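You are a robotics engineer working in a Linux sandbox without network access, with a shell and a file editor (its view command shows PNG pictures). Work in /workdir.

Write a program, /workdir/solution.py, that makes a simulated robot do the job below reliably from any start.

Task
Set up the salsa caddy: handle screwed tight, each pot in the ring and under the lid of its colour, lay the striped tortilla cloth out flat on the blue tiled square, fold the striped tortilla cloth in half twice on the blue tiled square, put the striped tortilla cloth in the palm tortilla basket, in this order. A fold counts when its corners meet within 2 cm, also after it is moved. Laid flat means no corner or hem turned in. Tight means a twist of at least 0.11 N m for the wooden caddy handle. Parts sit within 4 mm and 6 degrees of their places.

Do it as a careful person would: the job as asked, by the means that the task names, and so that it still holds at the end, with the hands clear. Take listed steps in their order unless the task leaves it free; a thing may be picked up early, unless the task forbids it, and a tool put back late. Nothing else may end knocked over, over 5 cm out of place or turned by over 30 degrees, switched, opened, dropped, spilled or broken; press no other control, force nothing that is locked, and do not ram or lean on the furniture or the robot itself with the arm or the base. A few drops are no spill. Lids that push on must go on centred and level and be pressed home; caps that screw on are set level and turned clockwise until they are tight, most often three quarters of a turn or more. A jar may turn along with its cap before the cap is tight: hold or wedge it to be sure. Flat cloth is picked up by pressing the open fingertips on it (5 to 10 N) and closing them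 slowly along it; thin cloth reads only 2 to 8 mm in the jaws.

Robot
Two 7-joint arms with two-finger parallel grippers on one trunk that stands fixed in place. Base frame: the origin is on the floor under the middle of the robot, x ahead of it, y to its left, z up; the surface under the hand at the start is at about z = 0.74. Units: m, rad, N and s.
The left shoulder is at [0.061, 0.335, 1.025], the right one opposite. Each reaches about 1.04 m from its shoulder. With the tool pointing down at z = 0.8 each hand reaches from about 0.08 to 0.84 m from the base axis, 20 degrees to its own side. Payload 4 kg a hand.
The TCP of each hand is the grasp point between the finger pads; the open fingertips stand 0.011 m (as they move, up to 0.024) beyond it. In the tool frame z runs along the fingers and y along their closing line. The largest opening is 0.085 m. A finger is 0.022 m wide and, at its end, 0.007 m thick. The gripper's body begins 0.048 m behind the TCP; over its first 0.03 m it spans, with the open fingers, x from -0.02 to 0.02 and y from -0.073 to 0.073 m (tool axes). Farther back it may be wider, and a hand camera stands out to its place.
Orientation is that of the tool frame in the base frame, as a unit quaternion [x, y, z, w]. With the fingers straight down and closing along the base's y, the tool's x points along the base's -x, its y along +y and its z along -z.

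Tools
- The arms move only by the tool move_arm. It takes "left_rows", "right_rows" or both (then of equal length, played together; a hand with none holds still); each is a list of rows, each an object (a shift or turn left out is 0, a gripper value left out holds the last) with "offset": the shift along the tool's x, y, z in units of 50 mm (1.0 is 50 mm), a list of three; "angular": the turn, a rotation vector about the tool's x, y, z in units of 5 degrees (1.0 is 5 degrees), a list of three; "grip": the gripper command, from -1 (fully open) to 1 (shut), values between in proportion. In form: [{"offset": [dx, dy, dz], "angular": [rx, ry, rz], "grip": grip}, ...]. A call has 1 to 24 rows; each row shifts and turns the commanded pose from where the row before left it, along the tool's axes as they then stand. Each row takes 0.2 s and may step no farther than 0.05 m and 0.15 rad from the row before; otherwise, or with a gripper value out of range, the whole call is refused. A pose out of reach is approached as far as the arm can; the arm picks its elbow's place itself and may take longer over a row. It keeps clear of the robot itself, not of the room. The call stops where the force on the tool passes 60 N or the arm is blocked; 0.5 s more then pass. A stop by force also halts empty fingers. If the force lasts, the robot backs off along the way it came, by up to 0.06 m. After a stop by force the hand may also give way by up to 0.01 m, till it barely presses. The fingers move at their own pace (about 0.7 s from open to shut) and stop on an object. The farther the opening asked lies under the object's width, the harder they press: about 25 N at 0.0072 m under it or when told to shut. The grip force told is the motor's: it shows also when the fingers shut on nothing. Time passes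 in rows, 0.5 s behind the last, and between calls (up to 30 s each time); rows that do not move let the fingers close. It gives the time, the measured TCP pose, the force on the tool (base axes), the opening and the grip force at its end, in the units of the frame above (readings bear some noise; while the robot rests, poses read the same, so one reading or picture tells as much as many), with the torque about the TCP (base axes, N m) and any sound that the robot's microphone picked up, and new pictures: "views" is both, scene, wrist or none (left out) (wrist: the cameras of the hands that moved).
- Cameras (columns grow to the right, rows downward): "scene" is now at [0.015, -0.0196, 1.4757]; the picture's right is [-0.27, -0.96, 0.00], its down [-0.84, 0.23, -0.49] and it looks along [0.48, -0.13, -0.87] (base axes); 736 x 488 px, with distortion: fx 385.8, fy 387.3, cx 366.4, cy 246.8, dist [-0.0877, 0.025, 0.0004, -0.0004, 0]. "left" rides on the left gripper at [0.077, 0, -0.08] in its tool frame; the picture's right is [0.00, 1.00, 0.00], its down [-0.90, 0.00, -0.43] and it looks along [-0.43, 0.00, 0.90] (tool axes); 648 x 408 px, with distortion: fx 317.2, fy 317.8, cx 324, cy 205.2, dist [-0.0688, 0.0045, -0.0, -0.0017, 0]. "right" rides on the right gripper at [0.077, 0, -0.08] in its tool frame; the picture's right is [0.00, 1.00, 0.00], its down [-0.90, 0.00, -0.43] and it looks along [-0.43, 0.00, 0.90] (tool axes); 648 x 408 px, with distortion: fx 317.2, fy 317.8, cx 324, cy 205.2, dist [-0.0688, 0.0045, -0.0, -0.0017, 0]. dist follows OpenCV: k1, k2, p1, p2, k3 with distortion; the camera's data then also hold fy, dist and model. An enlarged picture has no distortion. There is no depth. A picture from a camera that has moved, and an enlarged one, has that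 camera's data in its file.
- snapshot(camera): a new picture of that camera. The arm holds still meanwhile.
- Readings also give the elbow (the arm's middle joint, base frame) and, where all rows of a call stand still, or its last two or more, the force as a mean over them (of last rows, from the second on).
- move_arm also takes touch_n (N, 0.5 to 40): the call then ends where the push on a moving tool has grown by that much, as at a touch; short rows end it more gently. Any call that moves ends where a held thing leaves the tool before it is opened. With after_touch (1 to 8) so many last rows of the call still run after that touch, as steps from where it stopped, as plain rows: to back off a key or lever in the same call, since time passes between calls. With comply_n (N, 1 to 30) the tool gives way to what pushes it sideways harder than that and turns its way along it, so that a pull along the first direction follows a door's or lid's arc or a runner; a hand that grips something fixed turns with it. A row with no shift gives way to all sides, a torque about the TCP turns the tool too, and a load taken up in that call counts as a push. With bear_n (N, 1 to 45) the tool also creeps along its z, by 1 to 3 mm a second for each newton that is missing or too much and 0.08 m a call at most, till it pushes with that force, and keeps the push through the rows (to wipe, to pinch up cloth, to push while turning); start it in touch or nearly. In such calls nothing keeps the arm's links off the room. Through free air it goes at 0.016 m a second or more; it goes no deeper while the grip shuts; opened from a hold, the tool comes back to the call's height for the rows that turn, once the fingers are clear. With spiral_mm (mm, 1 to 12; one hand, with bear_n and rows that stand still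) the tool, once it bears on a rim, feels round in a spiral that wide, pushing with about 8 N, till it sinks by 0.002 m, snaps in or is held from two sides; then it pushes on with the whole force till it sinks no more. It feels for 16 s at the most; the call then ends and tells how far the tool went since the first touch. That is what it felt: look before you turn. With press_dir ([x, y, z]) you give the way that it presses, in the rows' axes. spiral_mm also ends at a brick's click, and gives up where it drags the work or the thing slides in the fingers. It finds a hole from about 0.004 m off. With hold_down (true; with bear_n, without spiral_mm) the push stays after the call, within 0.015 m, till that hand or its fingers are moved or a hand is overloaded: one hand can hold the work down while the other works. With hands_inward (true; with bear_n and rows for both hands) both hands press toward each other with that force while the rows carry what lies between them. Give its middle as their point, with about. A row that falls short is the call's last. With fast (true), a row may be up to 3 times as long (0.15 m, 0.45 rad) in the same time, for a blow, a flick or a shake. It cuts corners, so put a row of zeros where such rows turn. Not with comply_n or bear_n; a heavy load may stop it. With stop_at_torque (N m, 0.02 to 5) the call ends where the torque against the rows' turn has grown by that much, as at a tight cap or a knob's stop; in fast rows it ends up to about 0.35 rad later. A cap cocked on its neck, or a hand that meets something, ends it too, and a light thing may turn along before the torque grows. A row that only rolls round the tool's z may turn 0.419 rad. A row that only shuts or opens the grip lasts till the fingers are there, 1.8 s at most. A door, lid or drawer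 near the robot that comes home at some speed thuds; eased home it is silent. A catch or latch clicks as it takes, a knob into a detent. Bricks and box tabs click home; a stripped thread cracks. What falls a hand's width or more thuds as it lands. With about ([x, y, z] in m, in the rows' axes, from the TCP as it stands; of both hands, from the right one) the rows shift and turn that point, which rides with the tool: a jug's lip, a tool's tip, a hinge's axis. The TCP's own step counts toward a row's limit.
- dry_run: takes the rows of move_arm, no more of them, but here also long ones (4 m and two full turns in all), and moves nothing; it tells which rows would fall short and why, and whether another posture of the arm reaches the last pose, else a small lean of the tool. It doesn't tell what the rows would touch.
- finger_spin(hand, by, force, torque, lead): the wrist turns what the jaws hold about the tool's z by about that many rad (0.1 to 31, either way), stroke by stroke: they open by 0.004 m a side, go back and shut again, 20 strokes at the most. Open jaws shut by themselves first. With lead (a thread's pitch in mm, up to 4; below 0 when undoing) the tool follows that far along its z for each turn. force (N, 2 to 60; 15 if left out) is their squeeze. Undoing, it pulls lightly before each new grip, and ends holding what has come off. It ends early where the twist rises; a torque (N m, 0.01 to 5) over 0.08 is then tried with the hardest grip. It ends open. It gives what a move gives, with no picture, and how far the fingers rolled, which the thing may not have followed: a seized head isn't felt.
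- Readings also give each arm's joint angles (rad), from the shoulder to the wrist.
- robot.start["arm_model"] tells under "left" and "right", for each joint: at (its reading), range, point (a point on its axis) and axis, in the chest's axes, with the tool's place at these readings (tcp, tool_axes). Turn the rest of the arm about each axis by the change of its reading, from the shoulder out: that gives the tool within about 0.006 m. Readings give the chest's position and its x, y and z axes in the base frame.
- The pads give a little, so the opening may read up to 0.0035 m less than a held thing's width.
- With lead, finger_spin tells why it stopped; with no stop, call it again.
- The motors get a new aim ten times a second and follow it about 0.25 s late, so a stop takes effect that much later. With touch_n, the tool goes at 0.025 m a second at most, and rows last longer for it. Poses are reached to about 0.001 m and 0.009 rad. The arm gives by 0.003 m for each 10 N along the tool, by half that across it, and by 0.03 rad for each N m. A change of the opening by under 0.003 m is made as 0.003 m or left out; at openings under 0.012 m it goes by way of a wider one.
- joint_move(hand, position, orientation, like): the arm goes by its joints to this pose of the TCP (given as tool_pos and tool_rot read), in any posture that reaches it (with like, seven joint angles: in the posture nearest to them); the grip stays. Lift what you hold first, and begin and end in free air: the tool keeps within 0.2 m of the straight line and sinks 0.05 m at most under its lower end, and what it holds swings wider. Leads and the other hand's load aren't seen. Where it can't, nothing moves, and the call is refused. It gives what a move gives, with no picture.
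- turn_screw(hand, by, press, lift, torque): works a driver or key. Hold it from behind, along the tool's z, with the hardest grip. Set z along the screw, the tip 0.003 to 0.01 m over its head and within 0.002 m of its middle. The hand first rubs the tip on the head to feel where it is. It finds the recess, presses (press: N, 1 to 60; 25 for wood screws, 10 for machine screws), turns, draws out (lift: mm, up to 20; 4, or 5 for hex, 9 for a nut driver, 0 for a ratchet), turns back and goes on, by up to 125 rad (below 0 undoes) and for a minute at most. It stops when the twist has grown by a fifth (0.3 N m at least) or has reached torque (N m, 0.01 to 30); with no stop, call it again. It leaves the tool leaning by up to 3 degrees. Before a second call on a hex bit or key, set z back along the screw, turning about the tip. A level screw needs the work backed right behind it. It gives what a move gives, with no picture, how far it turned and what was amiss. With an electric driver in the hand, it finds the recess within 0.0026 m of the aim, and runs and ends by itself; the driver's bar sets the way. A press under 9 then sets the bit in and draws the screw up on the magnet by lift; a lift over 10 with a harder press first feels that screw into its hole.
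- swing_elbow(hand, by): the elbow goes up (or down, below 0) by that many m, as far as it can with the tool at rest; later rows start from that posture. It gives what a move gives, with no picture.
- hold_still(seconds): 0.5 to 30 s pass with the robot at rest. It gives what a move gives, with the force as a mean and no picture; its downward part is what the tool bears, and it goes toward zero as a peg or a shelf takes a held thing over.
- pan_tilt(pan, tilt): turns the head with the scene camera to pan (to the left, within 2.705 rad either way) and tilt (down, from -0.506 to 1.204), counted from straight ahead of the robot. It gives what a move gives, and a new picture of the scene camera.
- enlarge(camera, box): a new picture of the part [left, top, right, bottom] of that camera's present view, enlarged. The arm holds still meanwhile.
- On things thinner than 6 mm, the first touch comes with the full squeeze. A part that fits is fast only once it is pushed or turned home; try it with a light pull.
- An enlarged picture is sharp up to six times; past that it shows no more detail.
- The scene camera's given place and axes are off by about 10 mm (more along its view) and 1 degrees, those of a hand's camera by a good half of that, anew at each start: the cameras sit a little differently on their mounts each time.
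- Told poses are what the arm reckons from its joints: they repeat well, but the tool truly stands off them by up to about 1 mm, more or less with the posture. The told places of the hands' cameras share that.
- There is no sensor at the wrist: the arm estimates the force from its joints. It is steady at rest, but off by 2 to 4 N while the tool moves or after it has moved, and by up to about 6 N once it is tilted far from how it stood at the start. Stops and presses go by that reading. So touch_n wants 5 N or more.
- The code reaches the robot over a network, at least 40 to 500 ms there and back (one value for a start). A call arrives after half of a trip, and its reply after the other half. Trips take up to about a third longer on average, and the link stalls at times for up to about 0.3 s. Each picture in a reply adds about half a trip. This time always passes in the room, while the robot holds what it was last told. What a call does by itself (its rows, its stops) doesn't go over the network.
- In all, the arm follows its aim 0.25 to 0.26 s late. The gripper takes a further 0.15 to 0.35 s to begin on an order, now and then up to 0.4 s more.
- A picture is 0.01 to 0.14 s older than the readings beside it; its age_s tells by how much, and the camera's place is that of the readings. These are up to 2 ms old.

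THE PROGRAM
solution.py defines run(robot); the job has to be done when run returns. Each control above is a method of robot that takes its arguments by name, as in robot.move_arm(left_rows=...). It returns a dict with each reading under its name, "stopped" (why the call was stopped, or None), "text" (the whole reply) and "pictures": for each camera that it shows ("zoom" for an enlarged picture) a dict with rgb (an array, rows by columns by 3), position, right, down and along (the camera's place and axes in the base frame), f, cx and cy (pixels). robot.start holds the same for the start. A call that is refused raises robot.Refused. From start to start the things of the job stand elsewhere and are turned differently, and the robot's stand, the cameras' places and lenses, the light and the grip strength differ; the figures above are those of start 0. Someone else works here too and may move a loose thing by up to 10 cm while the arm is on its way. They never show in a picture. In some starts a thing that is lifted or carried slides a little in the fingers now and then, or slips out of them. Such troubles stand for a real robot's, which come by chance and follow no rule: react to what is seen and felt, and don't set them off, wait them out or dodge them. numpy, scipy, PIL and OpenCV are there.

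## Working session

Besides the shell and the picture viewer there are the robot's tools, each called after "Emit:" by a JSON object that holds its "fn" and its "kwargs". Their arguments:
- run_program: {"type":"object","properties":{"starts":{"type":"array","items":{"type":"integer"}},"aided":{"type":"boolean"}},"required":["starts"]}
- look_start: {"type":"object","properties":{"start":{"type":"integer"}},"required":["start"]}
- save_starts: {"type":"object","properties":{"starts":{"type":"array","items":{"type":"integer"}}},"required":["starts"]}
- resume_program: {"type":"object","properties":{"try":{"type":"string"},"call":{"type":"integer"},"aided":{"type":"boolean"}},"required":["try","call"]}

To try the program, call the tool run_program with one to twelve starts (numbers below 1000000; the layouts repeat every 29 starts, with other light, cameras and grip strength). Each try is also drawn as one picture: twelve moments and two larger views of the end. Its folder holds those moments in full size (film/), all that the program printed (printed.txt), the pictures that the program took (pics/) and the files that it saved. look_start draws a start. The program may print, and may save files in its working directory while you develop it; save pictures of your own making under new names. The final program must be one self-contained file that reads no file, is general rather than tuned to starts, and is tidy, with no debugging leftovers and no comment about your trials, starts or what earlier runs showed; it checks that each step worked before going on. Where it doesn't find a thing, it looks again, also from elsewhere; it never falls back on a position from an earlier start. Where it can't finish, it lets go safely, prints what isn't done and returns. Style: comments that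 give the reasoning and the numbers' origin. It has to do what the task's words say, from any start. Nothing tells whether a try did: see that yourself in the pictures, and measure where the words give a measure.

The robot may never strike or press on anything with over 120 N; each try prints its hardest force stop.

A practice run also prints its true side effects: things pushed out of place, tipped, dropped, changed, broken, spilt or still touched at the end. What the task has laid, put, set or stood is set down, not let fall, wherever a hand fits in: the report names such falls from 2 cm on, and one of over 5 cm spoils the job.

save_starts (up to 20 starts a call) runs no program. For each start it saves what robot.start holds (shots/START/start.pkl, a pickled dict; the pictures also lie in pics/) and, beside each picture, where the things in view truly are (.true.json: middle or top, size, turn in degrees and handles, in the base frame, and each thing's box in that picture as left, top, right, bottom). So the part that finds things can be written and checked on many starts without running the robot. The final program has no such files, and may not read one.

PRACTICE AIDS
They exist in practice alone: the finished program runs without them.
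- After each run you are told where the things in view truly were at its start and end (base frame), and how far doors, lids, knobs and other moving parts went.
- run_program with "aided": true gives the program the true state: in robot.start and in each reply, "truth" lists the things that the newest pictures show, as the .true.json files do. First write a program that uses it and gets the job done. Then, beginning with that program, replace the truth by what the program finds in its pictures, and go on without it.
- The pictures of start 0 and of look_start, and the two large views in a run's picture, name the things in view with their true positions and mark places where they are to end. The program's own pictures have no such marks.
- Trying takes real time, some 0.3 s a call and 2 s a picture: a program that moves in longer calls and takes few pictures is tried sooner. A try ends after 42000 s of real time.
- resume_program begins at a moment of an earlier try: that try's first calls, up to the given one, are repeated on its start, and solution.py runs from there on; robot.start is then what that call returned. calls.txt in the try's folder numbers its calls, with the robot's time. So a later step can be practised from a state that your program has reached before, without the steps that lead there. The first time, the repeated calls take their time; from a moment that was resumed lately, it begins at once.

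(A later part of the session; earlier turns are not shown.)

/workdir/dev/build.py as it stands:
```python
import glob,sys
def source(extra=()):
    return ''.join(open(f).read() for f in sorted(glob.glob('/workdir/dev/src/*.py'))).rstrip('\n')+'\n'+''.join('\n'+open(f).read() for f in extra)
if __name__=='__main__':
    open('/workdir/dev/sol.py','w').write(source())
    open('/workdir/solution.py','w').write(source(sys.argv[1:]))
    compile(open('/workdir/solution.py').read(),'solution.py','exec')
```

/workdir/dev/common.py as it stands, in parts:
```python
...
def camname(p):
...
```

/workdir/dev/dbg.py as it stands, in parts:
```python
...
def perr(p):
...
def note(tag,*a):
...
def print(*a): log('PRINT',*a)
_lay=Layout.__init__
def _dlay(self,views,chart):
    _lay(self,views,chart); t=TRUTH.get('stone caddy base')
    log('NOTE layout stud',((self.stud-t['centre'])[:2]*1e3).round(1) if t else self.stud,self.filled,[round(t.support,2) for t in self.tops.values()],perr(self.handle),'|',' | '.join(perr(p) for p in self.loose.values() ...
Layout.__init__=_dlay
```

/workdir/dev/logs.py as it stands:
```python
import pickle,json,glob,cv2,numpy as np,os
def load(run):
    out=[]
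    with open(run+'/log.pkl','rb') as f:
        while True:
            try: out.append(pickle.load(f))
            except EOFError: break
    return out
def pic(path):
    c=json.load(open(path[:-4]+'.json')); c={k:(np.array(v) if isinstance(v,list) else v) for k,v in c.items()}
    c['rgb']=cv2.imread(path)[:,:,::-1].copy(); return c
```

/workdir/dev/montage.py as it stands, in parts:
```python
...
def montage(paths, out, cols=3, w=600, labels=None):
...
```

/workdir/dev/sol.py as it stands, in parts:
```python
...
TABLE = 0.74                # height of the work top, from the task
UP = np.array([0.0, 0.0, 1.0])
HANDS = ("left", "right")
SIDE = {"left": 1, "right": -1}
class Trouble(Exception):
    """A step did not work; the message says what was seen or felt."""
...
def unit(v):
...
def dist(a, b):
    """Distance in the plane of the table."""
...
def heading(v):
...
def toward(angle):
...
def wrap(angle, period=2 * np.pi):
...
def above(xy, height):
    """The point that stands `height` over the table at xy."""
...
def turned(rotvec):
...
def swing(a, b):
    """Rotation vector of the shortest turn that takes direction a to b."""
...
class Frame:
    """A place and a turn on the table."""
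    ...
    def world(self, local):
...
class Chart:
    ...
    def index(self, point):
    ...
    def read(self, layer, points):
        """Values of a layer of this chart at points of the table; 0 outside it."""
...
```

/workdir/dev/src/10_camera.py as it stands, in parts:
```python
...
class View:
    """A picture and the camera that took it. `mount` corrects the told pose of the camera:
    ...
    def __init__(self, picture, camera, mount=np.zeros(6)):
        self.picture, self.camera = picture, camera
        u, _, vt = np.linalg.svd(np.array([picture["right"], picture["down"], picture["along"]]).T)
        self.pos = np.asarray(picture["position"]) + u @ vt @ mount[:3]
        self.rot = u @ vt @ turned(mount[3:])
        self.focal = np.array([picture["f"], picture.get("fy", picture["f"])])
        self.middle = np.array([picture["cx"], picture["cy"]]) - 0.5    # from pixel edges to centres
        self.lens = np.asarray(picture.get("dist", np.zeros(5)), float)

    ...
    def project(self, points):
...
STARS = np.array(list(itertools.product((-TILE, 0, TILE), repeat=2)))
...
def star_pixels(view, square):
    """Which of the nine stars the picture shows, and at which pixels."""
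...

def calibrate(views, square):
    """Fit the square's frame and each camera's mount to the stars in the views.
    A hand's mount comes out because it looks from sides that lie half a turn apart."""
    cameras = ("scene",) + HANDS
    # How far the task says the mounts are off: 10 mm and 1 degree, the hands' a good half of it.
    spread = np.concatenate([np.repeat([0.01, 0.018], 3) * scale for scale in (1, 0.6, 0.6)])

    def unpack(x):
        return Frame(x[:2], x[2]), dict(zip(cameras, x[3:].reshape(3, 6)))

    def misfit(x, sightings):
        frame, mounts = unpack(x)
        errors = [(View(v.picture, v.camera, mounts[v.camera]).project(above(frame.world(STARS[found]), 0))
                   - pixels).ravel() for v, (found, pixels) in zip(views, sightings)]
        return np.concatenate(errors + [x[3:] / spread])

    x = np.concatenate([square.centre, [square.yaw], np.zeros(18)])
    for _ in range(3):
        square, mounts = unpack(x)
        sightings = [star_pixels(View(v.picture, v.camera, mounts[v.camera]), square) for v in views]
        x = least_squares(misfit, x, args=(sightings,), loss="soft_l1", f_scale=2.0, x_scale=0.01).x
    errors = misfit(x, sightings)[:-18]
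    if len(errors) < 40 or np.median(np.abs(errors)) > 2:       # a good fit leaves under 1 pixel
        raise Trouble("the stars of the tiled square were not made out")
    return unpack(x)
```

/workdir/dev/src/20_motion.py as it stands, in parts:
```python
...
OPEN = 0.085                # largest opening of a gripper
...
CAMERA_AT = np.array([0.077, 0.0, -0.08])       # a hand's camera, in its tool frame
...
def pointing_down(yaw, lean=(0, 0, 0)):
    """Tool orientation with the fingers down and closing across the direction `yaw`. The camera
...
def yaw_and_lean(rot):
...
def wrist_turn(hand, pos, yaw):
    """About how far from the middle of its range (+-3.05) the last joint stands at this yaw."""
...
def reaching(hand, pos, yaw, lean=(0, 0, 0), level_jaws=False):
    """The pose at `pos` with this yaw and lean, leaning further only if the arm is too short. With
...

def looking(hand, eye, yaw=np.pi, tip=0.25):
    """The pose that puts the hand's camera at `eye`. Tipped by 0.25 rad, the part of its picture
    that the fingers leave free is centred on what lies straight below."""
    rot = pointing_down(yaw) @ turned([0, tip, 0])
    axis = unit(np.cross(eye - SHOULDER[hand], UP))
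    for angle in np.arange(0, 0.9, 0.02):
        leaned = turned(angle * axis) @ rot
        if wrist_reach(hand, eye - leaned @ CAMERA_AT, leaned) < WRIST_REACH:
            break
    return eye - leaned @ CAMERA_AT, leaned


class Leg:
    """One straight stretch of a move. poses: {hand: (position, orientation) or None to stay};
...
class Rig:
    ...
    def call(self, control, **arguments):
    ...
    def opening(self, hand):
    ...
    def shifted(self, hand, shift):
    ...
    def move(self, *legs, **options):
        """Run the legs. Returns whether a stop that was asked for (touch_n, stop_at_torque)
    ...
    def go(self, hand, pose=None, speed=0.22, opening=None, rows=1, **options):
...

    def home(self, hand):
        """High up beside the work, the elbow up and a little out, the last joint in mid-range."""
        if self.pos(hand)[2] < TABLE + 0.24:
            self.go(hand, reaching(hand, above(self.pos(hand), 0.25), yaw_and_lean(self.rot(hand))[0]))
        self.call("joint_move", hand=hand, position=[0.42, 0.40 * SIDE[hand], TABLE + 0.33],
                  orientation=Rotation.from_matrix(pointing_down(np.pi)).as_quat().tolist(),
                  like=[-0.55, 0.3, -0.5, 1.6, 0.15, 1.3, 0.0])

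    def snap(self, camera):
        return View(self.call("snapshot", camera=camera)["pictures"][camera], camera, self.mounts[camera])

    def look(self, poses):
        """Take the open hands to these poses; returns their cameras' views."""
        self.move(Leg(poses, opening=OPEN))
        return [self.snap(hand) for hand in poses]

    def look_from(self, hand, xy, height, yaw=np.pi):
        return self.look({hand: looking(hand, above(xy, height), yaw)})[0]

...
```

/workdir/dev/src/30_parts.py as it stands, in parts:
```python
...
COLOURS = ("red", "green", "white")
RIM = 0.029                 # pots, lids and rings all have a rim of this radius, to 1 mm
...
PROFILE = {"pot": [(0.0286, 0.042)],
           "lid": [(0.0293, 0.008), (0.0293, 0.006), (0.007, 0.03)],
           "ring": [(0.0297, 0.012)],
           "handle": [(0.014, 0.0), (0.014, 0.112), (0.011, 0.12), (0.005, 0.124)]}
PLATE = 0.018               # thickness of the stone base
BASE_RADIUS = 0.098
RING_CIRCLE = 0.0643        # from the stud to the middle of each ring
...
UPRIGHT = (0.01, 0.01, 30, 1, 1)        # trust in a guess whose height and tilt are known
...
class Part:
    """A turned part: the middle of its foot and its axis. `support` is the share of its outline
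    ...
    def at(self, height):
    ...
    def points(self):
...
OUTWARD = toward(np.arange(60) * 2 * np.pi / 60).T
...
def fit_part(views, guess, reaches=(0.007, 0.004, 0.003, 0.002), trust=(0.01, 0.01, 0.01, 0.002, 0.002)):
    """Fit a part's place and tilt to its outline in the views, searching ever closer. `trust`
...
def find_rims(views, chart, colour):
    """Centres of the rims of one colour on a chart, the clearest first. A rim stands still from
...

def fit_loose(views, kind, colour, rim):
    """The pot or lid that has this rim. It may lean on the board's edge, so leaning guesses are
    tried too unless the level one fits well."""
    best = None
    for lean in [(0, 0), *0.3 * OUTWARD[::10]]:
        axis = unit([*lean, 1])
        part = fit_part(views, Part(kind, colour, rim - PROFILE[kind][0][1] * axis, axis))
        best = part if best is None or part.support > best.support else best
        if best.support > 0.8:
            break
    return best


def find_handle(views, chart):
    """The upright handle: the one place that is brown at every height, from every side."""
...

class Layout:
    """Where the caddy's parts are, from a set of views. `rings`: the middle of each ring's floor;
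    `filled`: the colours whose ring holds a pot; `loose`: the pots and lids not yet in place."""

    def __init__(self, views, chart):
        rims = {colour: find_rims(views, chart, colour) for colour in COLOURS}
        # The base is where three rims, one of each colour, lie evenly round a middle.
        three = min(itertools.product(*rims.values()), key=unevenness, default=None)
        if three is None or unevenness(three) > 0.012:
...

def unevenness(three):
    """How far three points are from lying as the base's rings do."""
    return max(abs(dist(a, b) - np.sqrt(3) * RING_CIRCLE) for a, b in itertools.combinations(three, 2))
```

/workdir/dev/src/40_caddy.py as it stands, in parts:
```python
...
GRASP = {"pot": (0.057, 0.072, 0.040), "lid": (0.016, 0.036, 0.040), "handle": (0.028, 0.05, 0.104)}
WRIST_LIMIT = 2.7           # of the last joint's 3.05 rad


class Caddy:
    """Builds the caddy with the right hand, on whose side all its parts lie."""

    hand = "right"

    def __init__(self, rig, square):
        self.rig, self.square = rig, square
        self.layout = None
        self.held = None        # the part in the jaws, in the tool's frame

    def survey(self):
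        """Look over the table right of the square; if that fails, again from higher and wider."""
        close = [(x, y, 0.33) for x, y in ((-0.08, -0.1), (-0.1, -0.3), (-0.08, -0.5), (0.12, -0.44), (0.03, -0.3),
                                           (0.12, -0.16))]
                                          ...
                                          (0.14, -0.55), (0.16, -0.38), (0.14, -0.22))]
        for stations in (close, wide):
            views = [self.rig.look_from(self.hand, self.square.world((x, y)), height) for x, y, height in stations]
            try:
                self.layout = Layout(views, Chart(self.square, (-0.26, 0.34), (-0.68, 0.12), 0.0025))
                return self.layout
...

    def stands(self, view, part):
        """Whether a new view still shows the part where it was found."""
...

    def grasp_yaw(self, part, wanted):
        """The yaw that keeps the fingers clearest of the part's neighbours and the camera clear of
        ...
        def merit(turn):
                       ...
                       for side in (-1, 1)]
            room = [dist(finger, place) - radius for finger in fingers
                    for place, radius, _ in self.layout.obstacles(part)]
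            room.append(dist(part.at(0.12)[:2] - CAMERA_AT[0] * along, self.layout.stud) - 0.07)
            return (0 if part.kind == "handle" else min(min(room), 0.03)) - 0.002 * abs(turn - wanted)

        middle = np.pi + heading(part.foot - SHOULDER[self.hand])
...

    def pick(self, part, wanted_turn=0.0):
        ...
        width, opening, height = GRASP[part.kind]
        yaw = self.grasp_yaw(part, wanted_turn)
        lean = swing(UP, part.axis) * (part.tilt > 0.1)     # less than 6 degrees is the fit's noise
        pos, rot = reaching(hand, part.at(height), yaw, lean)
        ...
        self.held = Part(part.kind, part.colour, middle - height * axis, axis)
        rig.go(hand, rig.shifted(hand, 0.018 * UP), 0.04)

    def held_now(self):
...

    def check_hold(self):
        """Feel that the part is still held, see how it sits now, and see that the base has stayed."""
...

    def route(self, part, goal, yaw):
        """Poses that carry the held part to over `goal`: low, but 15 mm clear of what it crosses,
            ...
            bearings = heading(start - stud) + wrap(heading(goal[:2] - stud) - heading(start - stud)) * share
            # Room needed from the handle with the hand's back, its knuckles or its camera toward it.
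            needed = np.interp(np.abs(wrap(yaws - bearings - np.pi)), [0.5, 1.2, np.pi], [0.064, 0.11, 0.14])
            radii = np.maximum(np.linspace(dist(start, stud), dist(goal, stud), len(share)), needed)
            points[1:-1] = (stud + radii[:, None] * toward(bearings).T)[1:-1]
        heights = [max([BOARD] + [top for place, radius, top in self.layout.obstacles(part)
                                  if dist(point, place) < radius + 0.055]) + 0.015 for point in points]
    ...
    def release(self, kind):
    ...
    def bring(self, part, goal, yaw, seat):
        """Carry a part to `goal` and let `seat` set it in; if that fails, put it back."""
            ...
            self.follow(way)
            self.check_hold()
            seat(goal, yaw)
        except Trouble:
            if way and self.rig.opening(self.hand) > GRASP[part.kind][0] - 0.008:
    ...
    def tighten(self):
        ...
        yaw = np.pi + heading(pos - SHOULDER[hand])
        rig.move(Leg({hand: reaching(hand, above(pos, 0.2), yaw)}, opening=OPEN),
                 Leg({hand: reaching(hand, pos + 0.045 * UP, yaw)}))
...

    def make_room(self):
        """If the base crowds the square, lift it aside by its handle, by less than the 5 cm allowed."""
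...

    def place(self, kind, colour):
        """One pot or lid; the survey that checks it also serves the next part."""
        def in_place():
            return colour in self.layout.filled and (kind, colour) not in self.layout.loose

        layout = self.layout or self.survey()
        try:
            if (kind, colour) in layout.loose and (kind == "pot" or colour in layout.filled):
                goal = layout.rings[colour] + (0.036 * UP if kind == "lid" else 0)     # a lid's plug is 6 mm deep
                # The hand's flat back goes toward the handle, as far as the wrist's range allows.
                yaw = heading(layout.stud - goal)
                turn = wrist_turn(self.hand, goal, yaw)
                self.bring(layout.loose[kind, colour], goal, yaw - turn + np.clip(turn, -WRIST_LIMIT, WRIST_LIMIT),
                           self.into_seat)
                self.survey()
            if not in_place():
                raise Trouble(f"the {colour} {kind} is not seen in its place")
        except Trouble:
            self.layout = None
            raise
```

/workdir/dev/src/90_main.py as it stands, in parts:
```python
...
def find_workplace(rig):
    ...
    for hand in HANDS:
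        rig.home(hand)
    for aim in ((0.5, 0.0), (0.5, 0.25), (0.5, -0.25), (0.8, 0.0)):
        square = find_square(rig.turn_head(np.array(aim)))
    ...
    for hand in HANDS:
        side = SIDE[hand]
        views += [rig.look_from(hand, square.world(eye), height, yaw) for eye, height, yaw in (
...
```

```bash
cd /workdir && grep -B7 -m1 "out of reach" runs/009_start16/out.txt | sed -e 's/  */ /g' | cut -c1-420; cd dev; cat >> common.py <<'E'
def views_of(run,mounts=None):
    if mounts is None: mounts=pickle.load(open(run+'/cal.pkl','rb'))[2]
    P=sorted(glob.glob(run+'/pics/*.png'),key=lambda p:int(p.split('/')[-1].split('_')[0]))[3:]
    V=[]
    for p in P:
        v=View(pic(p),camname(p),mounts[camname(p)]); v.name=p.split('/')[-1][:-4]; V.append(v)
    return V
E
cat > t_cal3.py <<'E'
from common import *
np.set_printoptions(precision=1)
for s in (5,16,24,27):
    run=f'/workdir/runs/009_start{s}'; c,y,m,T=pickle.load(open(run+'/cal.pkl','rb')); sq=Frame(c,y)
    m0=pickle.load(open(f'/workdir/runs/006_start{s}/cal.pkl','rb'))[2]
    print(s,'yaw',round(y,4),[ (m[k]*1e3,m0[k]*1e3) for k in HANDS])
    for v in views_of(run)[2:11]:
        f,px=star_pixels(v,sq); e=v.project(above(sq.world(STARS[f]),0))-px
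        print('  ',v.name,len(f),e.mean(0),e.std(0),end=';')
    print()
E
python3 t_cal3.py
```

```text
NOTE stands white ring s0.82 t0 [ 0.5527 -0.276 0.758 ] 0.0 0.0
 #98 move_arm t=240.2 real=273 r[24] p=[0.4433, -0.1192, 0.804] F=[-0.3, -0.1, -1.0] Mz=-0.07 o=0.0567 g=43.4 q7=-1.121 e=[0.3919, -0.3839, 1.2791] 
 #99 move_arm t=241.2 real=275 r[2] p=[0.4231, -0.1379, 0.8037] F=[-1.5, -0.4, -0.8] Mz=-0.07 o=0.0567 g=43.3 q7=-1.14 e=[0.3809, -0.398, 1.2879] 
 #100 move_arm t=243.3 real=280 {'touch_n': 6} r[10] p=[0.4234, -0.1362, 0.789] F=[-0.8, -0.2, -1.6] Mz=-0.14 o=0.0567 g=42.9 q7=-1.22 e=[0.38, -0.3879, 1.2919] stopped in row 8 (right hand): the force on the tool changed by as much as was asked; the commanded pose now lies on the row's line, as far along as the tool got 
 #101 move_arm t=244.5 real=282 r[1] p=[0.4231, -0.1364, 0.7889] F=[-0.1, -0.6, -0.2] Mz=-0.06 o=0.072 g=0.0 q7=-1.234 e=[0.3781, -0.3871, 1.2941] 
 #102 move_arm t=246.6 real=284 r[7] p=[0.4227, -0.1364, 0.9394] F=[-0.5, 0.2, 0.1] Mz=-0.13 o=0.072 g=0.1 q7=-0.953 e=[0.304, -0.4229, 1.355] 
PRINT place: the base is no longer where it was seen
 #103 move_arm t=248.4 real=286 r[4] p=[0.344, -0.0365, 0.9705] F=[-0.6, -0.2, -0.3] Mz=0.03 o=0.0848 g=0.1 q7=-1.682 e=[0.3009, -0.338, 1.37] ['right hand out of reach, approached as far as the arm can: row 4 (row 4: joint 1 at its end (1 is at the shoulder); short by 0.022 m and 0.052 rad)']
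5 yaw -0.0021 [(array([-2.9, -4.6, -1.2,  0.5,  1.6, -1. ]), array([-2.9, -3.3, -0.9,  4.5,  1. ,  0.5])), (array([ 3.5,  6.3, -3.7, -3.4,  4.3, -5. ]), array([ 0.9,  6.4, -3.5, -3.8, 10.2, -1.1]))]
   007_zoom 8 [ 0. -0.] [0.1 0. ];   009_left 4 [0.2 0.1] [0.1 0.1];   012_left 5 [ 0.1 -0.2] [0.1 0.1];   014_left 7 [-0.3  0.2] [0.1 0.1];   017_left 6 [ 0.1 -0.2] [0.2 0.1];   022_right 5 [0.2 0.1] [0.1 0.1];   024_right 5 [0.3 0.2] [0.1 0.1];   027_right 7 [-0.4 -0.2] [0.1 0.1];   029_right 3 [0.2 0.1] [0.1 0. ];
16 yaw 0.0005 [(array([ 2.3,  0.6, -4.5, -8.2, -3.8, -1.2]), array([ 1.4,  0.6, -4.5, -7. , -2.2,  1.4])), (array([ 1.7, -6.4, -7.4,  7. , -3.6, -3.2]), array([ 2.1, -6.6, -7.4,  5.8, -5.1, -1.3]))]
   007_zoom 9 [-0. -0.] [0.1 0.1];   009_left 7 [-0.3  0. ] [0.1 0. ];   012_left 9 [-0.1  0.2] [0.1 0.1];   014_left 7 [ 0.2 -0.2] [0.1 0.1];   017_left 7 [ 0.1 -0.1] [0.1 0.1];   022_right 7 [-0.2  0.1] [0.1 0.1];   024_right 8 [-0.1 -0. ] [0.1 0.1];   027_right 9 [ 0.2 -0.1] [0.1 0.1];   029_right 7 [ 0.1 -0. ] [0.  0.1];
24 yaw 0.0005 [(array([  4.4,   0. , -10.5,   3.4,  -6.7,  -2.8]), array([  4.1,  -0.3, -10.5,   2. ,  -6.5,  -3.7])), (array([-1.7, -3.4, -2.8,  2.5, -6.7,  7.4]), array([-1.4, -1.6, -2.7,  6.6, -7.7,  6.4]))]
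   007_zoom 9 [0. 0.] [0.  0.1];   009_left 7 [-0.2 -0.1] [0.1 0.1];   012_left 9 [-0.   0.1] [0. 0.];   014_left 9 [ 0.1 -0. ] [0.  0.1];   017_left 7 [0.2 0. ] [0.1 0. ];   022_right 7 [-0.1  0.1] [0. 0.];   025_right 7 [-0.1 -0.1] [0.  0.1];   027_right 7 [0.1 0.1] [0.1 0.1];   030_right 6 [ 0.  -0.1] [0.1 0.1];
27 yaw 0.0081 [(array([-1.2, -0. , 11.1,  9.5,  6.8,  4.3]), array([ 0.7, -4. , 10.9, -0.6, -1.9, 13.9])), (array([  3.5,  -8.6,   7.6,  -6.7,   8.9, -10.7]), array([ 2.9, -5. ,  7.8,  3. ,  8.3, -1. ]))]
   007_zoom 8 [-0. -0.] [0.1 0. ];   009_left 7 [-0.3 -0.6] [0.2 0.1];   012_left 5 [-0.4  0.2] [0.2 0.1];   014_left 5 [0.9 0.4] [0.4 0.2];   017_left 3 [-0.1  0.3] [0.2 0.2];   022_right 6 [-0.4 -0.2] [0.2 0.1];   024_right 5 [ 0.4 -0.7] [0.2 0.1];   027_right 7 [0.1 0.9] [0.2 0.2];   029_right 3 [-0.2 -0.4] [0.2 0.1];
```

```bash
cd /workdir/dev && cat kin.py; python3 - <<'E'
import pickle,numpy as np
s=pickle.load(open('/workdir/shots/0/start.pkl','rb'))
for h in ('left','right'):
    m=s['arm_model'][h]
    print(h,{k:v for k,v in m.items()} if isinstance(m,dict) else m)
E
```

```text
import numpy as np, pickle
from scipy.spatial.transform import Rotation as Rot
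def down(yaw=0.0):
    return Rot.from_euler('z',yaw).as_matrix()@np.diag([-1.,1,-1])
class Arm:
    def __init__(s,m,chest=np.array([0,0,1.0247])):
        s.at=np.array(m['at']); s.rng=np.array(m['range']); s.pt=np.array(m['point'])+chest; s.ax=np.array(m['axis']); s.ax/=np.linalg.norm(s.ax,axis=1)[:,None]
        s.tcp=np.array(m['tcp'])+chest; s.R=np.array(m['tool_axes']).T
    def fk(s,q):
        R=np.eye(3); t=np.zeros(3); P=[];A=[]
        for i in range(7):
            p=R@s.pt[i]+t; a=R@s.ax[i]; P.append(p);A.append(a)
            Ri=Rot.from_rotvec(a*(q[i]-s.at[i])).as_matrix()
            R=Ri@R; t=Ri@(t-p)+p
        return R@s.tcp+t,R@s.R,np.array(P),np.array(A)
    def ik(s,p,R,q0,n=100):
        q=np.array(q0,float)
        for it in range(n):
            x,Rx,P,A=s.fk(q)
            e=np.r_[p-x,0.3*Rot.from_matrix(R@Rx.T).as_rotvec()]
            if np.linalg.norm(e)<1e-4: break
            J=np.r_[np.cross(A,x-P).T,0.3*A.T]
            dq=J.T@np.linalg.solve(J@J.T+1e-3*np.eye(6),e)
            q=np.clip(q+np.clip(dq,-.3,.3),s.rng[:,0],s.rng[:,1])
        return q,np.linalg.norm(e)
def arms(s=2):
    d=pickle.load(open(f'/workdir/shots/{s}/start.pkl','rb'))
    return {h:Arm(d['arm_model'][h]) for h in ('left','right')}
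if __name__=='__main__':
    np.set_printoptions(precision=3,suppress=True,linewidth=200)
    A=arms(2)
    for s in [0,2,12,16,19]:
        d=pickle.load(open(f'/workdir/shots/{s}/start.pkl','rb'))
        for h in A:
            x,R,P,ax=A[h].fk(d[h+'_joint angles']); print(s,h,x-d[h+'_tool_pos'],P[3],d[h+'_elbow'])
    for h in A:
        x,R,P,ax=A[h].fk(np.zeros(7)); print(h,x,R,P,ax,sep='\n')
left {'at': [0.13404, 0.59149, -0.55728, 1.21667, 0.30264, 1.41372, 2.48151], 'range': [[-3.05433, 3.05433], [-2.19911, 2.19911], [-3.05433, 3.05433], [0.03491, 2.53073], [-3.05433, 3.05433], [-2.04204, 2.04204], [-3.05433, 3.05433]], 'point': [[0.06, 0.33, -0.1284], [0.0607, 0.3353, 0.0], [0.1778, 0.326, 0.1746], [0.2906, 0.3053, 0.3511], [0.4497, 0.174, 0.3205], [0.5323, 0.1097, 0.304], [0.5321, 0.1095, 0.1365]], 'axis': [[0.0, 0.0, -1.0], [0.1337, 0.991, 0.0], [0.5526, -0.0746, 0.8301], [0.5486, 0.7824, -0.295], [0.7802, -0.6058, -0.156], [0.6133, 0.7899, -0.0005], [0.0, -0.0007, -1.0]], 'slides': [False, False, False, False, False, False, False], 'tcp': [0.5322, 0.1094, -0.0055], 'tool_axes': [[-1.0, 0.0, 0.0], [0.0, 1.0, -0.0007], [0.0, -0.0007, -1.0]]}
right {'at': [0.62448, 0.51103, 1.14773, 1.53746, -0.46949, 1.39644, -2.58291], 'range': [[-3.05433, 3.05433], [-2.19911, 2.19911], [-3.05433, 3.05433], [0.03491, 2.53073], [-3.05433, 3.05433], [-2.04204, 2.04204], [-3.05433, 3.05433]], 'point': [[0.06, -0.33, -0.1284], [0.0631, -0.3344, 0.0], [0.1503, -0.2794, 0.1835], [0.2364, -0.2142, 0.3642], [0.4133, -0.3176, 0.3256], [0.502, -0.3726, 0.3074], [0.5024, -0.3726, 0.14]], 'axis': [[0.0, 0.0, 1.0], [-0.5846, 0.8113, 0.0], [-0.3967, -0.2859, -0.8723], [0.4053, 0.7981, -0.4459], [-0.8364, 0.5206, 0.1715], [0.5284, 0.849, -0.0002], [-0.0015, 0.0012, 1.0]], 'slides': [False,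 False, False, False, False, False, False], 'tcp': [0.5026, -0.3728, -0.0021], 'tool_axes': [[-1.0, -0.002, -0.0015], [-0.002, 1.0, -0.0012], [0.0015, -0.0012, -1.0]]}
```

```bash
cd /workdir/dev && python3 - <<'E'
from logs import *
np.set_printoptions(precision=2,suppress=True,linewidth=200)
for n,name,r in load('/workdir/runs/009_start16'):
    if 'right_tool_pos' in r and name not in('snapshot',) and n>14 and n<100: print(n,name[:5],r['clock'],np.array(r['right_tool_pos']),np.array(r['right_joint angles'])[[0,1,2,6]],end='\n' if n%2 else '\n')
E
```

```text
15 joint 36.4 [ 0.42 -0.4   1.07] [-0.58  0.17 -0.45  0.12]
16 move_ 40.0 [0.46 0.09 1.04] [ 0.96  0.91  0.3  -2.34]
18 move_ 43.4 [0.41 0.07 1.04] [ 0.96  0.42 -0.01 -1.03]
20 move_ 46.8 [0.46 0.01 1.04] [ 0.31  0.46 -0.44  0.88]
22 move_ 50.1 [0.46 0.02 0.94] [ 0.89  0.49  0.09 -0.92]
24 move_ 51.4 [0.46 0.02 0.99] [ 0.72  0.56  0.01 -0.72]
25 joint 55.5 [ 0.42 -0.4   1.07] [-0.58  0.17 -0.45  0.12]
26 move_ 60.0 [ 0.33 -0.02  0.97] [ 0.39  0.33 -0.79 -1.43]
28 move_ 62.7 [ 0.31 -0.22  0.97] [ 0.02 -0.15 -0.45 -0.52]
30 move_ 64.6 [ 0.33 -0.42  0.97] [-0.15 -0.13  0.26  0.47]
32 move_ 67.1 [ 0.53 -0.36  0.97] [0.02 0.29 0.13 0.15]
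34 move_ 69.3 [ 0.44 -0.22  0.97] [ 0.39  0.14  0.04 -0.41]
36 move_ 71.6 [ 0.53 -0.08  0.97] [ 0.57  0.44  0.01 -0.64]
38 move_ 78.2 [ 0.39 -0.4   0.9 ] [-0.09  0.28  0.16  0.07]
40 move_ 80.2 [ 0.39 -0.4   0.87] [-0.1   0.33  0.15  0.09]
41 move_ 81.5 [ 0.39 -0.4   0.85] [-0.1   0.37  0.15  0.1 ]
42 move_ 84.5 [ 0.39 -0.4   0.85] [-0.1   0.37  0.15  0.1 ]
43 move_ 85.8 [ 0.39 -0.4   0.87] [-0.1   0.33  0.15  0.09]
44 move_ 91.2 [ 0.56 -0.24  0.89] [ 0.18  0.6   0.02 -0.  ]
45 move_ 92.4 [ 0.58 -0.22  0.89] [0.21 0.66 0.01 0.  ]
47 move_ 93.8 [ 0.58 -0.22  0.88] [0.2  0.66 0.01 0.01]
48 move_ 95.9 [ 0.58 -0.22  0.87] [0.21 0.68 0.01 0.  ]
49 move_ 97.3 [ 0.58 -0.22  0.87] [0.21 0.67 0.01 0.  ]
50 move_ 98.8 [ 0.58 -0.22  0.94] [0.21 0.59 0.01 0.  ]
51 move_ 101.0 [ 0.33 -0.02  0.97] [ 0.99  0.23 -0.02 -1.18]
53 move_ 102.9 [ 0.31 -0.22  0.97] [ 0.72 -0.15  0.15 -0.7 ]
55 move_ 104.6 [ 0.33 -0.42  0.97] [ 0.65 -0.25  0.91  0.15]
57 move_ 107.1 [ 0.53 -0.36  0.97] [0.57 0.37 0.88 0.49]
59 move_ 109.3 [ 0.44 -0.22  0.97] [ 1.19  0.2   0.99 -0.14]
61 move_ 111.6 [ 0.53 -0.08  0.97] [ 1.11  0.53  0.86 -0.19]
63 move_ 117.7 [ 0.59 -0.22  0.91] [0.59 0.71 0.69 0.36]
65 move_ 119.2 [ 0.59 -0.22  0.87] [0.56 0.77 0.65 0.38]
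66 finge 184.4 [ 0.59 -0.22  0.87] [ 0.69  0.84  0.9  -2.97]
67 move_ 185.6 [ 0.59 -0.22  0.87] [ 0.69  0.84  0.9  -2.97]
68 move_ 189.5 [ 0.59 -0.22  0.87] [ 0.72  0.87  0.98 -3.02]
69 move_ 190.7 [ 0.59 -0.22  0.87] [ 0.72  0.87  0.98 -3.02]
70 move_ 191.5 [ 0.59 -0.22  0.87] [ 0.72  0.87  0.98 -3.02]
71 move_ 193.9 [ 0.59 -0.22  0.94] [ 0.74  0.81  1.08 -3.06]
72 move_ 199.3 [ 0.36 -0.04  0.97] [ 1.31  0.25  0.51 -1.22]
73 move_ 200.5 [ 0.33 -0.02  0.97] [ 1.35  0.23  0.42 -1.03]
75 move_ 202.2 [ 0.31 -0.22  0.97] [ 1.23 -0.2   0.56 -0.87]
77 move_ 204.7 [ 0.33 -0.42  0.97] [ 1.11 -0.5   1.07 -0.35]
79 move_ 207.2 [ 0.53 -0.36  0.97] [ 2.18 -0.54  1.9  -0.52]
81 move_ 209.0 [ 0.44 -0.22  0.97] [ 2.39 -0.32  1.83 -0.85]
83 move_ 211.3 [ 0.53 -0.08  0.97] [ 3.02 -0.64  2.08 -1.12]
85 move_ 216.0 [ 0.42 -0.14  0.83] [ 2.91 -0.79  2.09 -0.98]
87 move_ 218.1 [ 0.42 -0.14  0.81] [ 2.94 -0.84  2.14 -1.02]
88 move_ 220.5 [ 0.42 -0.14  0.79] [ 2.97 -0.85  2.2  -1.07]
89 move_ 223.0 [ 0.42 -0.14  0.79] [ 2.97 -0.85  2.2  -1.07]
90 move_ 224.2 [ 0.42 -0.14  0.81] [ 2.95 -0.83  2.15 -1.03]
91 move_ 229.6 [ 0.66 -0.19  0.83] [ 2.91 -1.13  2.09 -0.7 ]
92 move_ 230.8 [ 0.65 -0.22  0.83] [ 2.85 -1.11  2.09 -0.73]
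94 move_ 231.8 [ 0.65 -0.22  0.82] [ 2.82 -1.08  2.11 -0.81]
95 move_ 233.8 [ 0.65 -0.22  0.81] [ 2.83 -1.1   2.12 -0.83]
96 move_ 234.6 [ 0.65 -0.22  0.81] [ 2.82 -1.09  2.11 -0.82]
98 move_ 240.2 [ 0.44 -0.12  0.8 ] [ 2.94 -0.94  2.04 -1.12]
99 move_ 241.2 [ 0.42 -0.14  0.8 ] [ 2.89 -0.91  2.03 -1.14]
```

```bash
cd /workdir/dev && python3 - <<'E'
from common import *
ims=[]
for s in (5,16,24,27):
    run=f'/workdir/runs/009_start{s}'; V=[v for v in views_of(run) if v.camera=='right']
    L=load(run); k=-1; st=None; n=0
    for i,name,r in L:
        if 'right_tool_pos' in r: st=r
    snaps=[];st=None
    lines=open(run+'/out.txt').read().split('\n'); k=-1
    for a,b in zip(lines,lines[1:]):
        if a.endswith('snapshot right'):
            k+=1
            if b.startswith('NOTE held') and n<2: ims.append(V[k].picture['rgb'][:,:,::-1].copy()); n+=1
montage(ims[:2]+ims[3:4]+ims[4:6]+ims[7:8],'/workdir/view/m1.png',3,560)
E
```

```text
(no output)
```

View /workdir/view/m1.png

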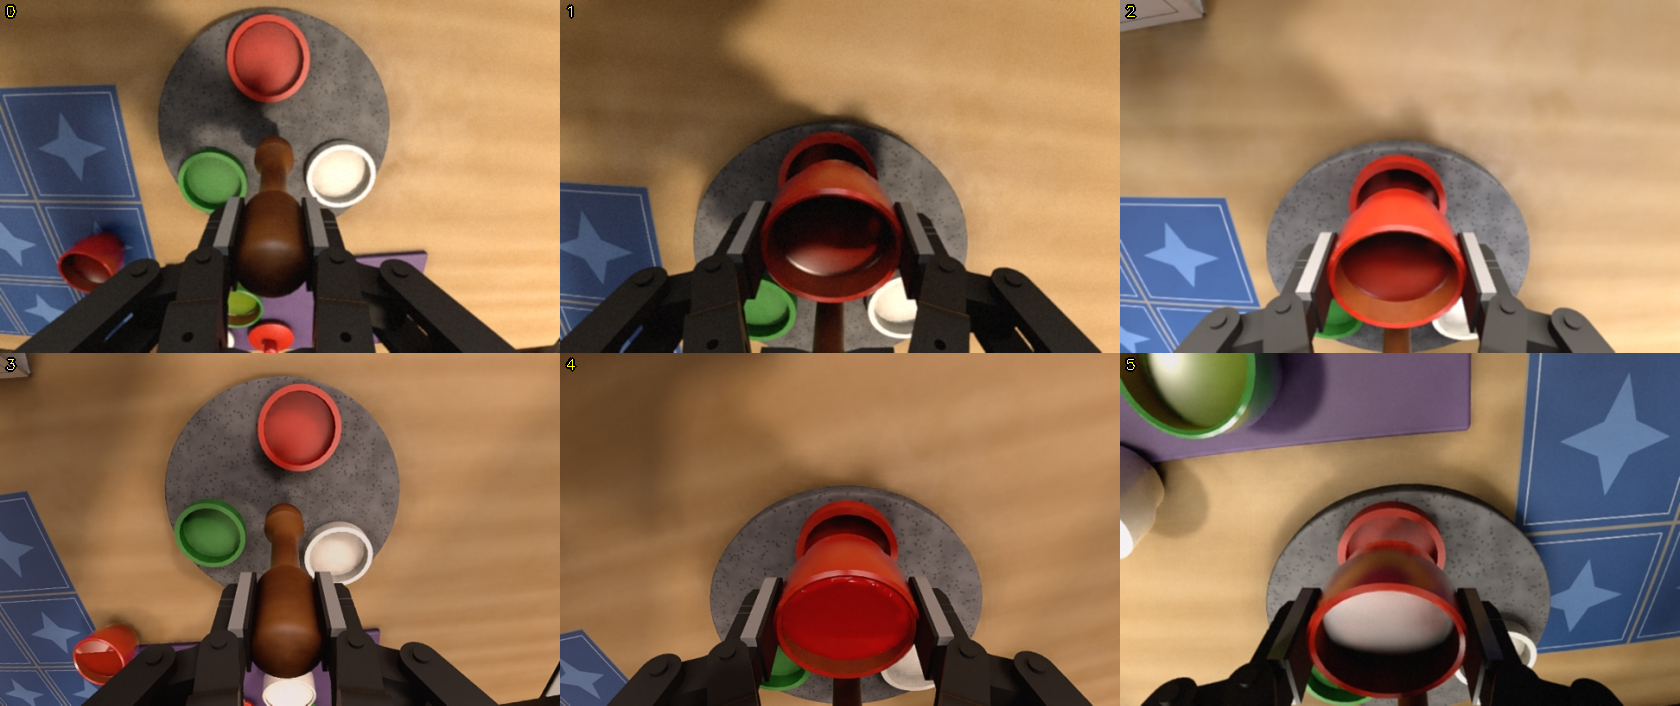

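```bash
cd /workdir/dev && cat > ed.py <<'E'
def sub(f,a,b,n=1):
    p='/workdir/dev/'+(f if '/' in f or not f[0].isdigit() else 'src/'+f); s=open(p).read()
    assert s.count(a)>=1,('missing',f,a[:60])
    assert n!=1 or s.count(a)==1,('many',f,a[:60])
    open(p,'w').write(s.replace(a,b))
def between(f,a,b,new):
    p='/workdir/dev/'+(f if '/' in f or not f[0].isdigit() else 'src/'+f); s=open(p).read()
    i=s.index(a); j=s.index(b,i+1) if b else len(s)
    open(p,'w').write(s[:i]+new+s[j:])
E
python3 - <<'E'
from ed import *
between('10_camera.py','def calibrate(',None,'''def calibrate(views, square):
    """Fit the square's frame and each camera's mount to the stars in the views.
    A hand's mount comes out because it looks from sides that lie half a turn apart."""
    cameras = ("scene",) + HANDS
    # How far the task says things are off: the head's mount 10 mm and 1 degree, the hands' a good
    # half of that, and each arm as a whole (the last three of a camera's nine numbers) 1 mm.
    spread = np.concatenate([np.repeat([0.01 * scale, 0.018 * scale, 0.001], 3) for scale in (1, 0.6, 0.6)])

    def unpack(x):
        return Frame(x[:2], x[2]), dict(zip(cameras, x[3:].reshape(3, 9)))

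    def misfit(x):
        frame, mounts = unpack(x)
        errors = [(View(view.picture, view.camera, mounts[view.camera])
                   .project(above(frame.world(STARS[found]), 0) + mounts[view.camera][6:]) - pixels).ravel()
                  for view, (found, pixels) in zip(views, sightings)]
        return np.concatenate(errors + [0.5 * x[3:] / spread])

    x = np.concatenate([square.centre, [square.yaw], np.zeros(27)])
    for _ in range(3):
        square, mounts = unpack(x)
        sightings = [star_pixels(View(view.picture, view.camera, mounts[view.camera]), square) for view in views]
        x = least_squares(misfit, x, loss="soft_l1", f_scale=2.0, x_scale=0.01).x
    errors = misfit(x)[:-len(spread)]
    if len(errors) < 40 or np.median(np.abs(errors)) > 2:       # a good fit leaves under 1 pixel
        raise Trouble("the stars of the tiled square were not made out")
    return unpack(x)


''')
sub('10_camera.py','turned(mount[3:])','turned(mount[3:6])')
between('90_main.py','        side = SIDE[hand]','        rig.home(hand)\n    square,','''        views += [rig.look_from(hand, square.world((x, y * SIDE[hand])), height, np.pi + turn * SIDE[hand])
                  for x, y, height, turn in ((0, 0.03, 0.4, 1.57), (0, 0.15, 0.36, 0), (0.04, 0, 0.3, 0),
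                                             (0, -0.15, 0.36, 0), (0, 0, 0.4, -1.57))]
''')
between('20_motion.py','def looking(','    axis = unit(np.cross(eye','''def looking(hand, eye, yaw=np.pi, lean=(0, 0, 0)):
    """The pose that puts the hand's camera at `eye`. Tipped by 0.25 rad, the part of its picture
    that the fingers leave free is centred on what lies straight below; `lean` turns it from there."""
    rot = pointing_down(yaw, lean) @ turned([0, 0.25, 0])
''')
between('20_motion.py','    def home(self','    def snap(','''    def home(self, hand):
        """High up beside the work, the elbow straight up, the last joint in mid-range."""
        if self.pos(hand)[2] < TABLE + 0.22:
            self.go(hand, reaching(hand, above(self.pos(hand), 0.24), *yaw_and_lean(self.rot(hand))))
        self.call("joint_move", hand=hand, position=[0.46, 0.40 * SIDE[hand], TABLE + 0.31],
                  orientation=Rotation.from_matrix(pointing_down(np.pi)).as_quat().tolist(),
                  like=[-0.17, 0.27, 0.0, 1.55, 0.0, 1.3, 0.17])

    def unwind(self, hand):
        """Work close to the shoulder winds the first joints up toward their ends; undo that."""
        angles = self.state[f"{hand}_joint angles"]
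        if abs(angles[0]) > 1.5 or abs(angles[2]) > 0.7:
            self.home(hand)

''')
sub('20_motion.py','''    def look_from(self, hand, xy, height, yaw=np.pi):
        return self.look({hand: looking(hand, above(xy, height), yaw)})[0]''','''    def look_from(self, hand, xy, height, yaw=np.pi, lean=(0, 0, 0)):
        return self.look({hand: looking(hand, above(xy, height), yaw, lean)})[0]''')
between('30_parts.py','class Layout:','def unevenness','''def seated(part):
    """Whether a ring, pot or lid on the base is level and at its height, to the task's 4 mm and
    6 degrees. Ring and pot then centre what is in them."""
    return abs(part.foot[2] - TABLE - SEAT[part.kind]) < 0.004 and part.tilt < np.radians(6)


class Layout:
    """Where the caddy's parts are, from a set of views. By colour, `tops` holds the topmost part at
    each ring and `rings` the middle of its floor; `loose` holds the other parts by (kind, colour).
    A lid on a pot has nearly the pot's outline, so `lidded` tells on which one was set."""

    def __init__(self, views, chart, lidded):
        rims = {colour: find_rims(views, chart, colour) for colour in COLOURS}
        # The base is where three rims, one of each colour, lie evenly round a middle.
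        three = min(itertools.product(*rims.values()), key=unevenness, default=None)
        if three is None or unevenness(three) > 0.015:
            raise Trouble("the base's three rings were not seen")
        self.tops, self.loose = {}, {}
        for colour, on_base in zip(COLOURS, three):
            for rim in rims[colour]:
                if rim is not on_base:
                    part = fit_leaning(views, "pot" if rim[2] > TABLE + 0.03 else "lid", colour, rim)
                    if part.support > 0.45:
                        self.loose.setdefault((part.kind, colour), part)
            kind = "ring" if on_base[2] < TABLE + 0.045 else "pot"      # their rims: 0.03 and 0.06 m high
            if kind == "pot" and colour in lidded and ("lid", colour) not in self.loose:
                kind = "lid"
            for later in list(SEAT)[list(SEAT).index(kind) + 1:]:
                if (later, colour) not in self.loose:
                    raise Trouble(f"the {colour} {later} was not seen")
            self.tops[colour] = (fit_part(views, Part(kind, colour, above(on_base, PLATE)), trust=UPRIGHT)
                                 if kind == "ring" else fit_leaning(views, kind, colour, on_base))
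        self.handle = find_handle(views, chart)
        if self.handle.support < 0.4:
            raise Trouble("the handle was not seen standing")
        self.rings = {colour: above(top.at(PROFILE[top.kind][0][1]), PLATE) for colour, top in self.tops.items()}
        self.stud = np.mean(list(self.rings.values()), axis=0)
        self.handle_on = dist(self.handle.foot, self.stud) < 0.008
        # A ring hidden under a part that sits askew lies a third of a turn from a well seen one.
        anchor = heading(max(self.tops.values(), key=seated).foot - self.handle.foot)
        thirds = above(self.handle.foot[:2] + RING_CIRCLE * toward(anchor + np.arange(3) * 2 * np.pi / 3).T, PLATE)
        for colour, top in self.tops.items():
            if not seated(top):
                self.loose[top.kind, colour] = top
                self.rings[colour] = min(thirds, key=lambda third: dist(third, top.foot))

    def obstacles(self, but):
        """(place, radius, height of the top) of the base and all pots and lids but one."""
        things = [(self.stud, BASE_RADIUS, PLATE + 0.014)]
        for part in [*self.tops.values(), *self.loose.values()]:
            if part is not but:
                top = part.points()[:, 2].max() - TABLE
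                things.append((part.at(0.03), RIM if top > 0.04 else RIM / 2, top))    # a low lid: its knob
        return things


''')
sub('30_parts.py','def fit_loose(','def fit_leaning(')
sub('30_parts.py','BASE_RADIUS = 0.098','SEAT = {"ring": PLATE, "pot": PLATE, "lid": PLATE + 0.036}      # each foot\'s height; a lid\'s plug is 6 mm deep\nBASE_RADIUS = 0.098')
f='40_caddy.py'
sub(f,'''

class Caddy:''','''

def room_for_hand(angle):
    """How far from the mounted handle the tool's axis must stay, by the angle between its yaw and
    the way to the handle: first the hand's flat back faces it, then its knuckles, then its camera."""
    return np.interp(np.abs(wrap(angle)), [0.5, 1.2, np.pi], [0.062, 0.11, 0.14])


class Caddy:''')
sub(f,'''        self.layout = None
        self.held = None        # the part in the jaws, in the tool's frame
''','''        self.layout, self.lidded = None, set()
        self.held = self.first_seen = None      # the part in the jaws and its first picture, in the tool's frame
''')
sub(f,'''        for stations in (close, wide):
''','''        for stations in (close, wide):
            self.rig.unwind(self.hand)
''')
sub(f,'(-0.68, 0.12), 0.0025))','(-0.68, 0.12), 0.0025), self.lidded)')
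between(f,'    def stands(','    def grasp_yaw','''    def look_closer(self, part):
        """Fit a leaning or badly seen part again, from three sides of its own axis."""
        rim, views = part.at(PROFILE[part.kind][0][1]), []
        for side in OUTWARD[::20]:
            way = unit(part.axis * [0.6, 0.6, 1] + [*0.25 * side, 0])
            views.append(self.rig.look_from(self.hand, rim + 0.26 * way / way[2], 0.31, lean=swing(UP, way) / 2))
        closer = fit_leaning(views, part.kind, part.colour, rim)
        note("closer", part, closer)
        if closer.support < 0.5:
            raise Trouble(f"the {part} was not made out")
        part.foot, part.axis = closer.foot, closer.axis

    def stands(self, view, part):
        """Whether a new view still shows the part where it was found."""
        again = fit_part([view], part, (0.005, 0.003, 0.002), (0.3, 0.3, *UPRIGHT[2:]))
        note("stands", part, again.support, dist(again.foot, part.foot))
        return again.support > 0.3 and dist(again.foot, part.foot) < 0.004

''')
sub(f,'''            room = [dist(finger, place) - radius for finger in fingers
                    for place, radius, _ in self.layout.obstacles(part)]
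            room.append(dist(part.at(0.12)[:2] - CAMERA_AT[0] * along, self.layout.stud) - 0.07)
''','''            room = [dist(finger, place) - radius for finger in fingers
                    for place, radius, top in self.layout.obstacles(part) if TABLE + top > part.at(0.015)[2]]
            to_handle = self.layout.stud - part.at(0.12)
            room.append(np.hypot(*to_handle[:2]) - room_for_hand(middle + turn - heading(to_handle)))
''')
sub(f,'''        yaw = self.grasp_yaw(part, wanted_turn)
''','''        if part.kind != "handle" and (part.tilt > 0.1 or part.support < 0.7):
            self.look_closer(part)
        rig.unwind(hand)
        yaw = self.grasp_yaw(part, wanted_turn)
''')
sub(f,'''        rig.go(hand, rig.shifted(hand, 0.018 * UP), 0.04)
''','''        self.first_seen = self.see_held(rig.snap(hand))
        rig.go(hand, rig.shifted(hand, 0.018 * UP), 0.04)
''')
between(f,'    def check_hold(','    def route(','''    def see_held(self, view):
        """The held part as the hand's camera shows it, in the tool's frame."""
        pos, rot = self.rig.pos(self.hand), self.rig.rot(self.hand)
        seen = fit_part([view], self.held_now(), (0.008, 0.005, 0.003, 0.002), (2, 2, 0.1, 0.01, 0.01))
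        note("held", self.held_now(), seen)
        return Part(seen.kind, seen.colour, rot.T @ (seen.foot - pos), rot.T @ seen.axis, seen.support)

    def check_hold(self):
        """Feel that the part is still held, and see whether it has slid. One close picture tells
        its pose only to about 2 mm and 4 degrees, so just a larger change since the grasp counts."""
        if abs(self.rig.opening(self.hand) - GRASP[self.held.kind][0]) > 0.008:
            raise Trouble(f"the {self.held} slipped out of the fingers")
        view = self.rig.snap(self.hand)
        seen, first, height = self.see_held(view), self.first_seen, GRASP[self.held.kind][2]
        slide, turn = seen.at(height) - first.at(height), swing(first.axis, seen.axis) * [0, 1, 0]
        note("slide", slide * 1000, np.degrees(turn))
        if seen.support > 0.5 and (np.linalg.norm(slide) > 0.0025 or np.linalg.norm(turn) * height > 0.003):
            axis = turned(turn) @ self.held.axis
            self.held = Part(seen.kind, seen.colour, self.held.at(height) + slide * [1, 0, 1] - height * axis, axis)
            self.first_seen = seen
        return view

''')
sub(f,'''            # Room needed from the handle with the hand's back, its knuckles or its camera toward it.
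            needed = np.interp(np.abs(wrap(yaws - bearings - np.pi)), [0.5, 1.2, np.pi], [0.064, 0.11, 0.14])
            radii = np.maximum(np.linspace(dist(start, stud), dist(goal, stud), len(share)), needed)
''','''            radii = np.maximum(np.linspace(dist(start, stud), dist(goal, stud), len(share)),
                               room_for_hand(yaws - bearings - np.pi) + 0.004)
''')
sub(f,'''            self.check_hold()
            seat(goal, yaw)
''','''            view = self.check_hold()
            if not any([self.stands(view, top) for top in self.layout.tops.values() if top is not part]):
                raise Trouble("the base is no longer where it was seen")
            seat(goal, yaw)
''')
between(f,'''        rig.move(Leg({hand: reaching(hand, above(pos, 0.2), yaw)}''','    def make_room','''        rig.unwind(hand)
        rig.move(Leg({hand: reaching(hand, above(pos, 0.2), yaw)}, opening=OPEN),
                 Leg({hand: reaching(hand, pos + 0.045 * UP, yaw)}))
        try:
            if not self.stands(rig.snap(hand), self.layout.handle):
                raise Trouble("the base is no longer where it was seen")
            rig.go(hand, reaching(hand, pos, yaw), 0.06, opening)
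            for _ in range(6):      # a call turns about 15 rad at most
                if rig.call("finger_spin", hand=hand, by=15, force=20, torque=0.16, lead=1.25)["stopped"]:
                    if any(self.twist(angle) > TIGHT for angle in (0.03, 0.06, 0.12)):
                        return self.make_room()
            raise Trouble("the handle did not get tight")
        finally:
            self.release("handle")

    def twist(self, angle):
        """The torque with which the handle resists a small further turn. The reading drifts while
        the arm moves, so it is taken at rest, against the reading once the jaws have let go."""
        rig, hand = self.rig, self.hand
        rig.go(hand, opening=0)
        rig.go(hand, (rig.pos(hand), turned(-angle * UP) @ rig.rot(hand)), rows=4)
        twisting = rig.state[f"{hand}_moment"][2]
        rig.go(hand, opening=GRASP["handle"][1])
        note("twist", angle, twisting - rig.state[f"{hand}_moment"][2])
        return twisting - rig.state[f"{hand}_moment"][2]

''')
sub(f,'WRIST_LIMIT = 2.7 ','TIGHT = 0.16                # N m: the task\'s 0.11, and more than the reading\'s noise on top\nWRIST_LIMIT = 2.7 ')
between(f,'    def place(self',None,'''    def place(self, kind, colour):
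        """One pot or lid; the survey that checks it also serves the next part."""
        layout = self.layout or self.survey()
        try:
            if (kind, colour) in layout.loose:
                goal = above(layout.rings[colour], SEAT[kind])
                # The hand's flat back goes toward the handle, as far as the wrist's range allows.
                yaw = heading(layout.stud - goal)
                turn = wrist_turn(self.hand, goal, yaw)
                self.bring(layout.loose[kind, colour], goal, yaw - turn + np.clip(turn, -WRIST_LIMIT, WRIST_LIMIT),
                           self.into_seat)
                if kind == "lid":
                    self.lidded.add(colour)
                if (kind, colour) in self.survey().loose:
                    raise Trouble(f"the {colour} {kind} is not seen in its place")
        except Trouble:
            self.layout = None
            raise


''')
sub('dbg.py','''def _dlay(self,views,chart):
    _lay(self,views,chart);''','''def _dlay(self,*a):
    _lay(self,*a);''')
sub('dbg.py',"self.filled,[round(t.support,2) for t in self.tops.values()],perr(self.handle),'|',' | '.join(perr(p) for p in self.loose.values()))","' | '.join(perr(t) if t.kind!='ring' else '%.2f'%t.support for t in self.tops.values()),'H %.2f'%self.handle.support,'loose',*['%s%s%.2f'%(p.colour[0],p.kind[0],p.support) for p in self.loose.values()])")
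E
python3 build.py dbg.py y3.py
```

```text
(no output)
```

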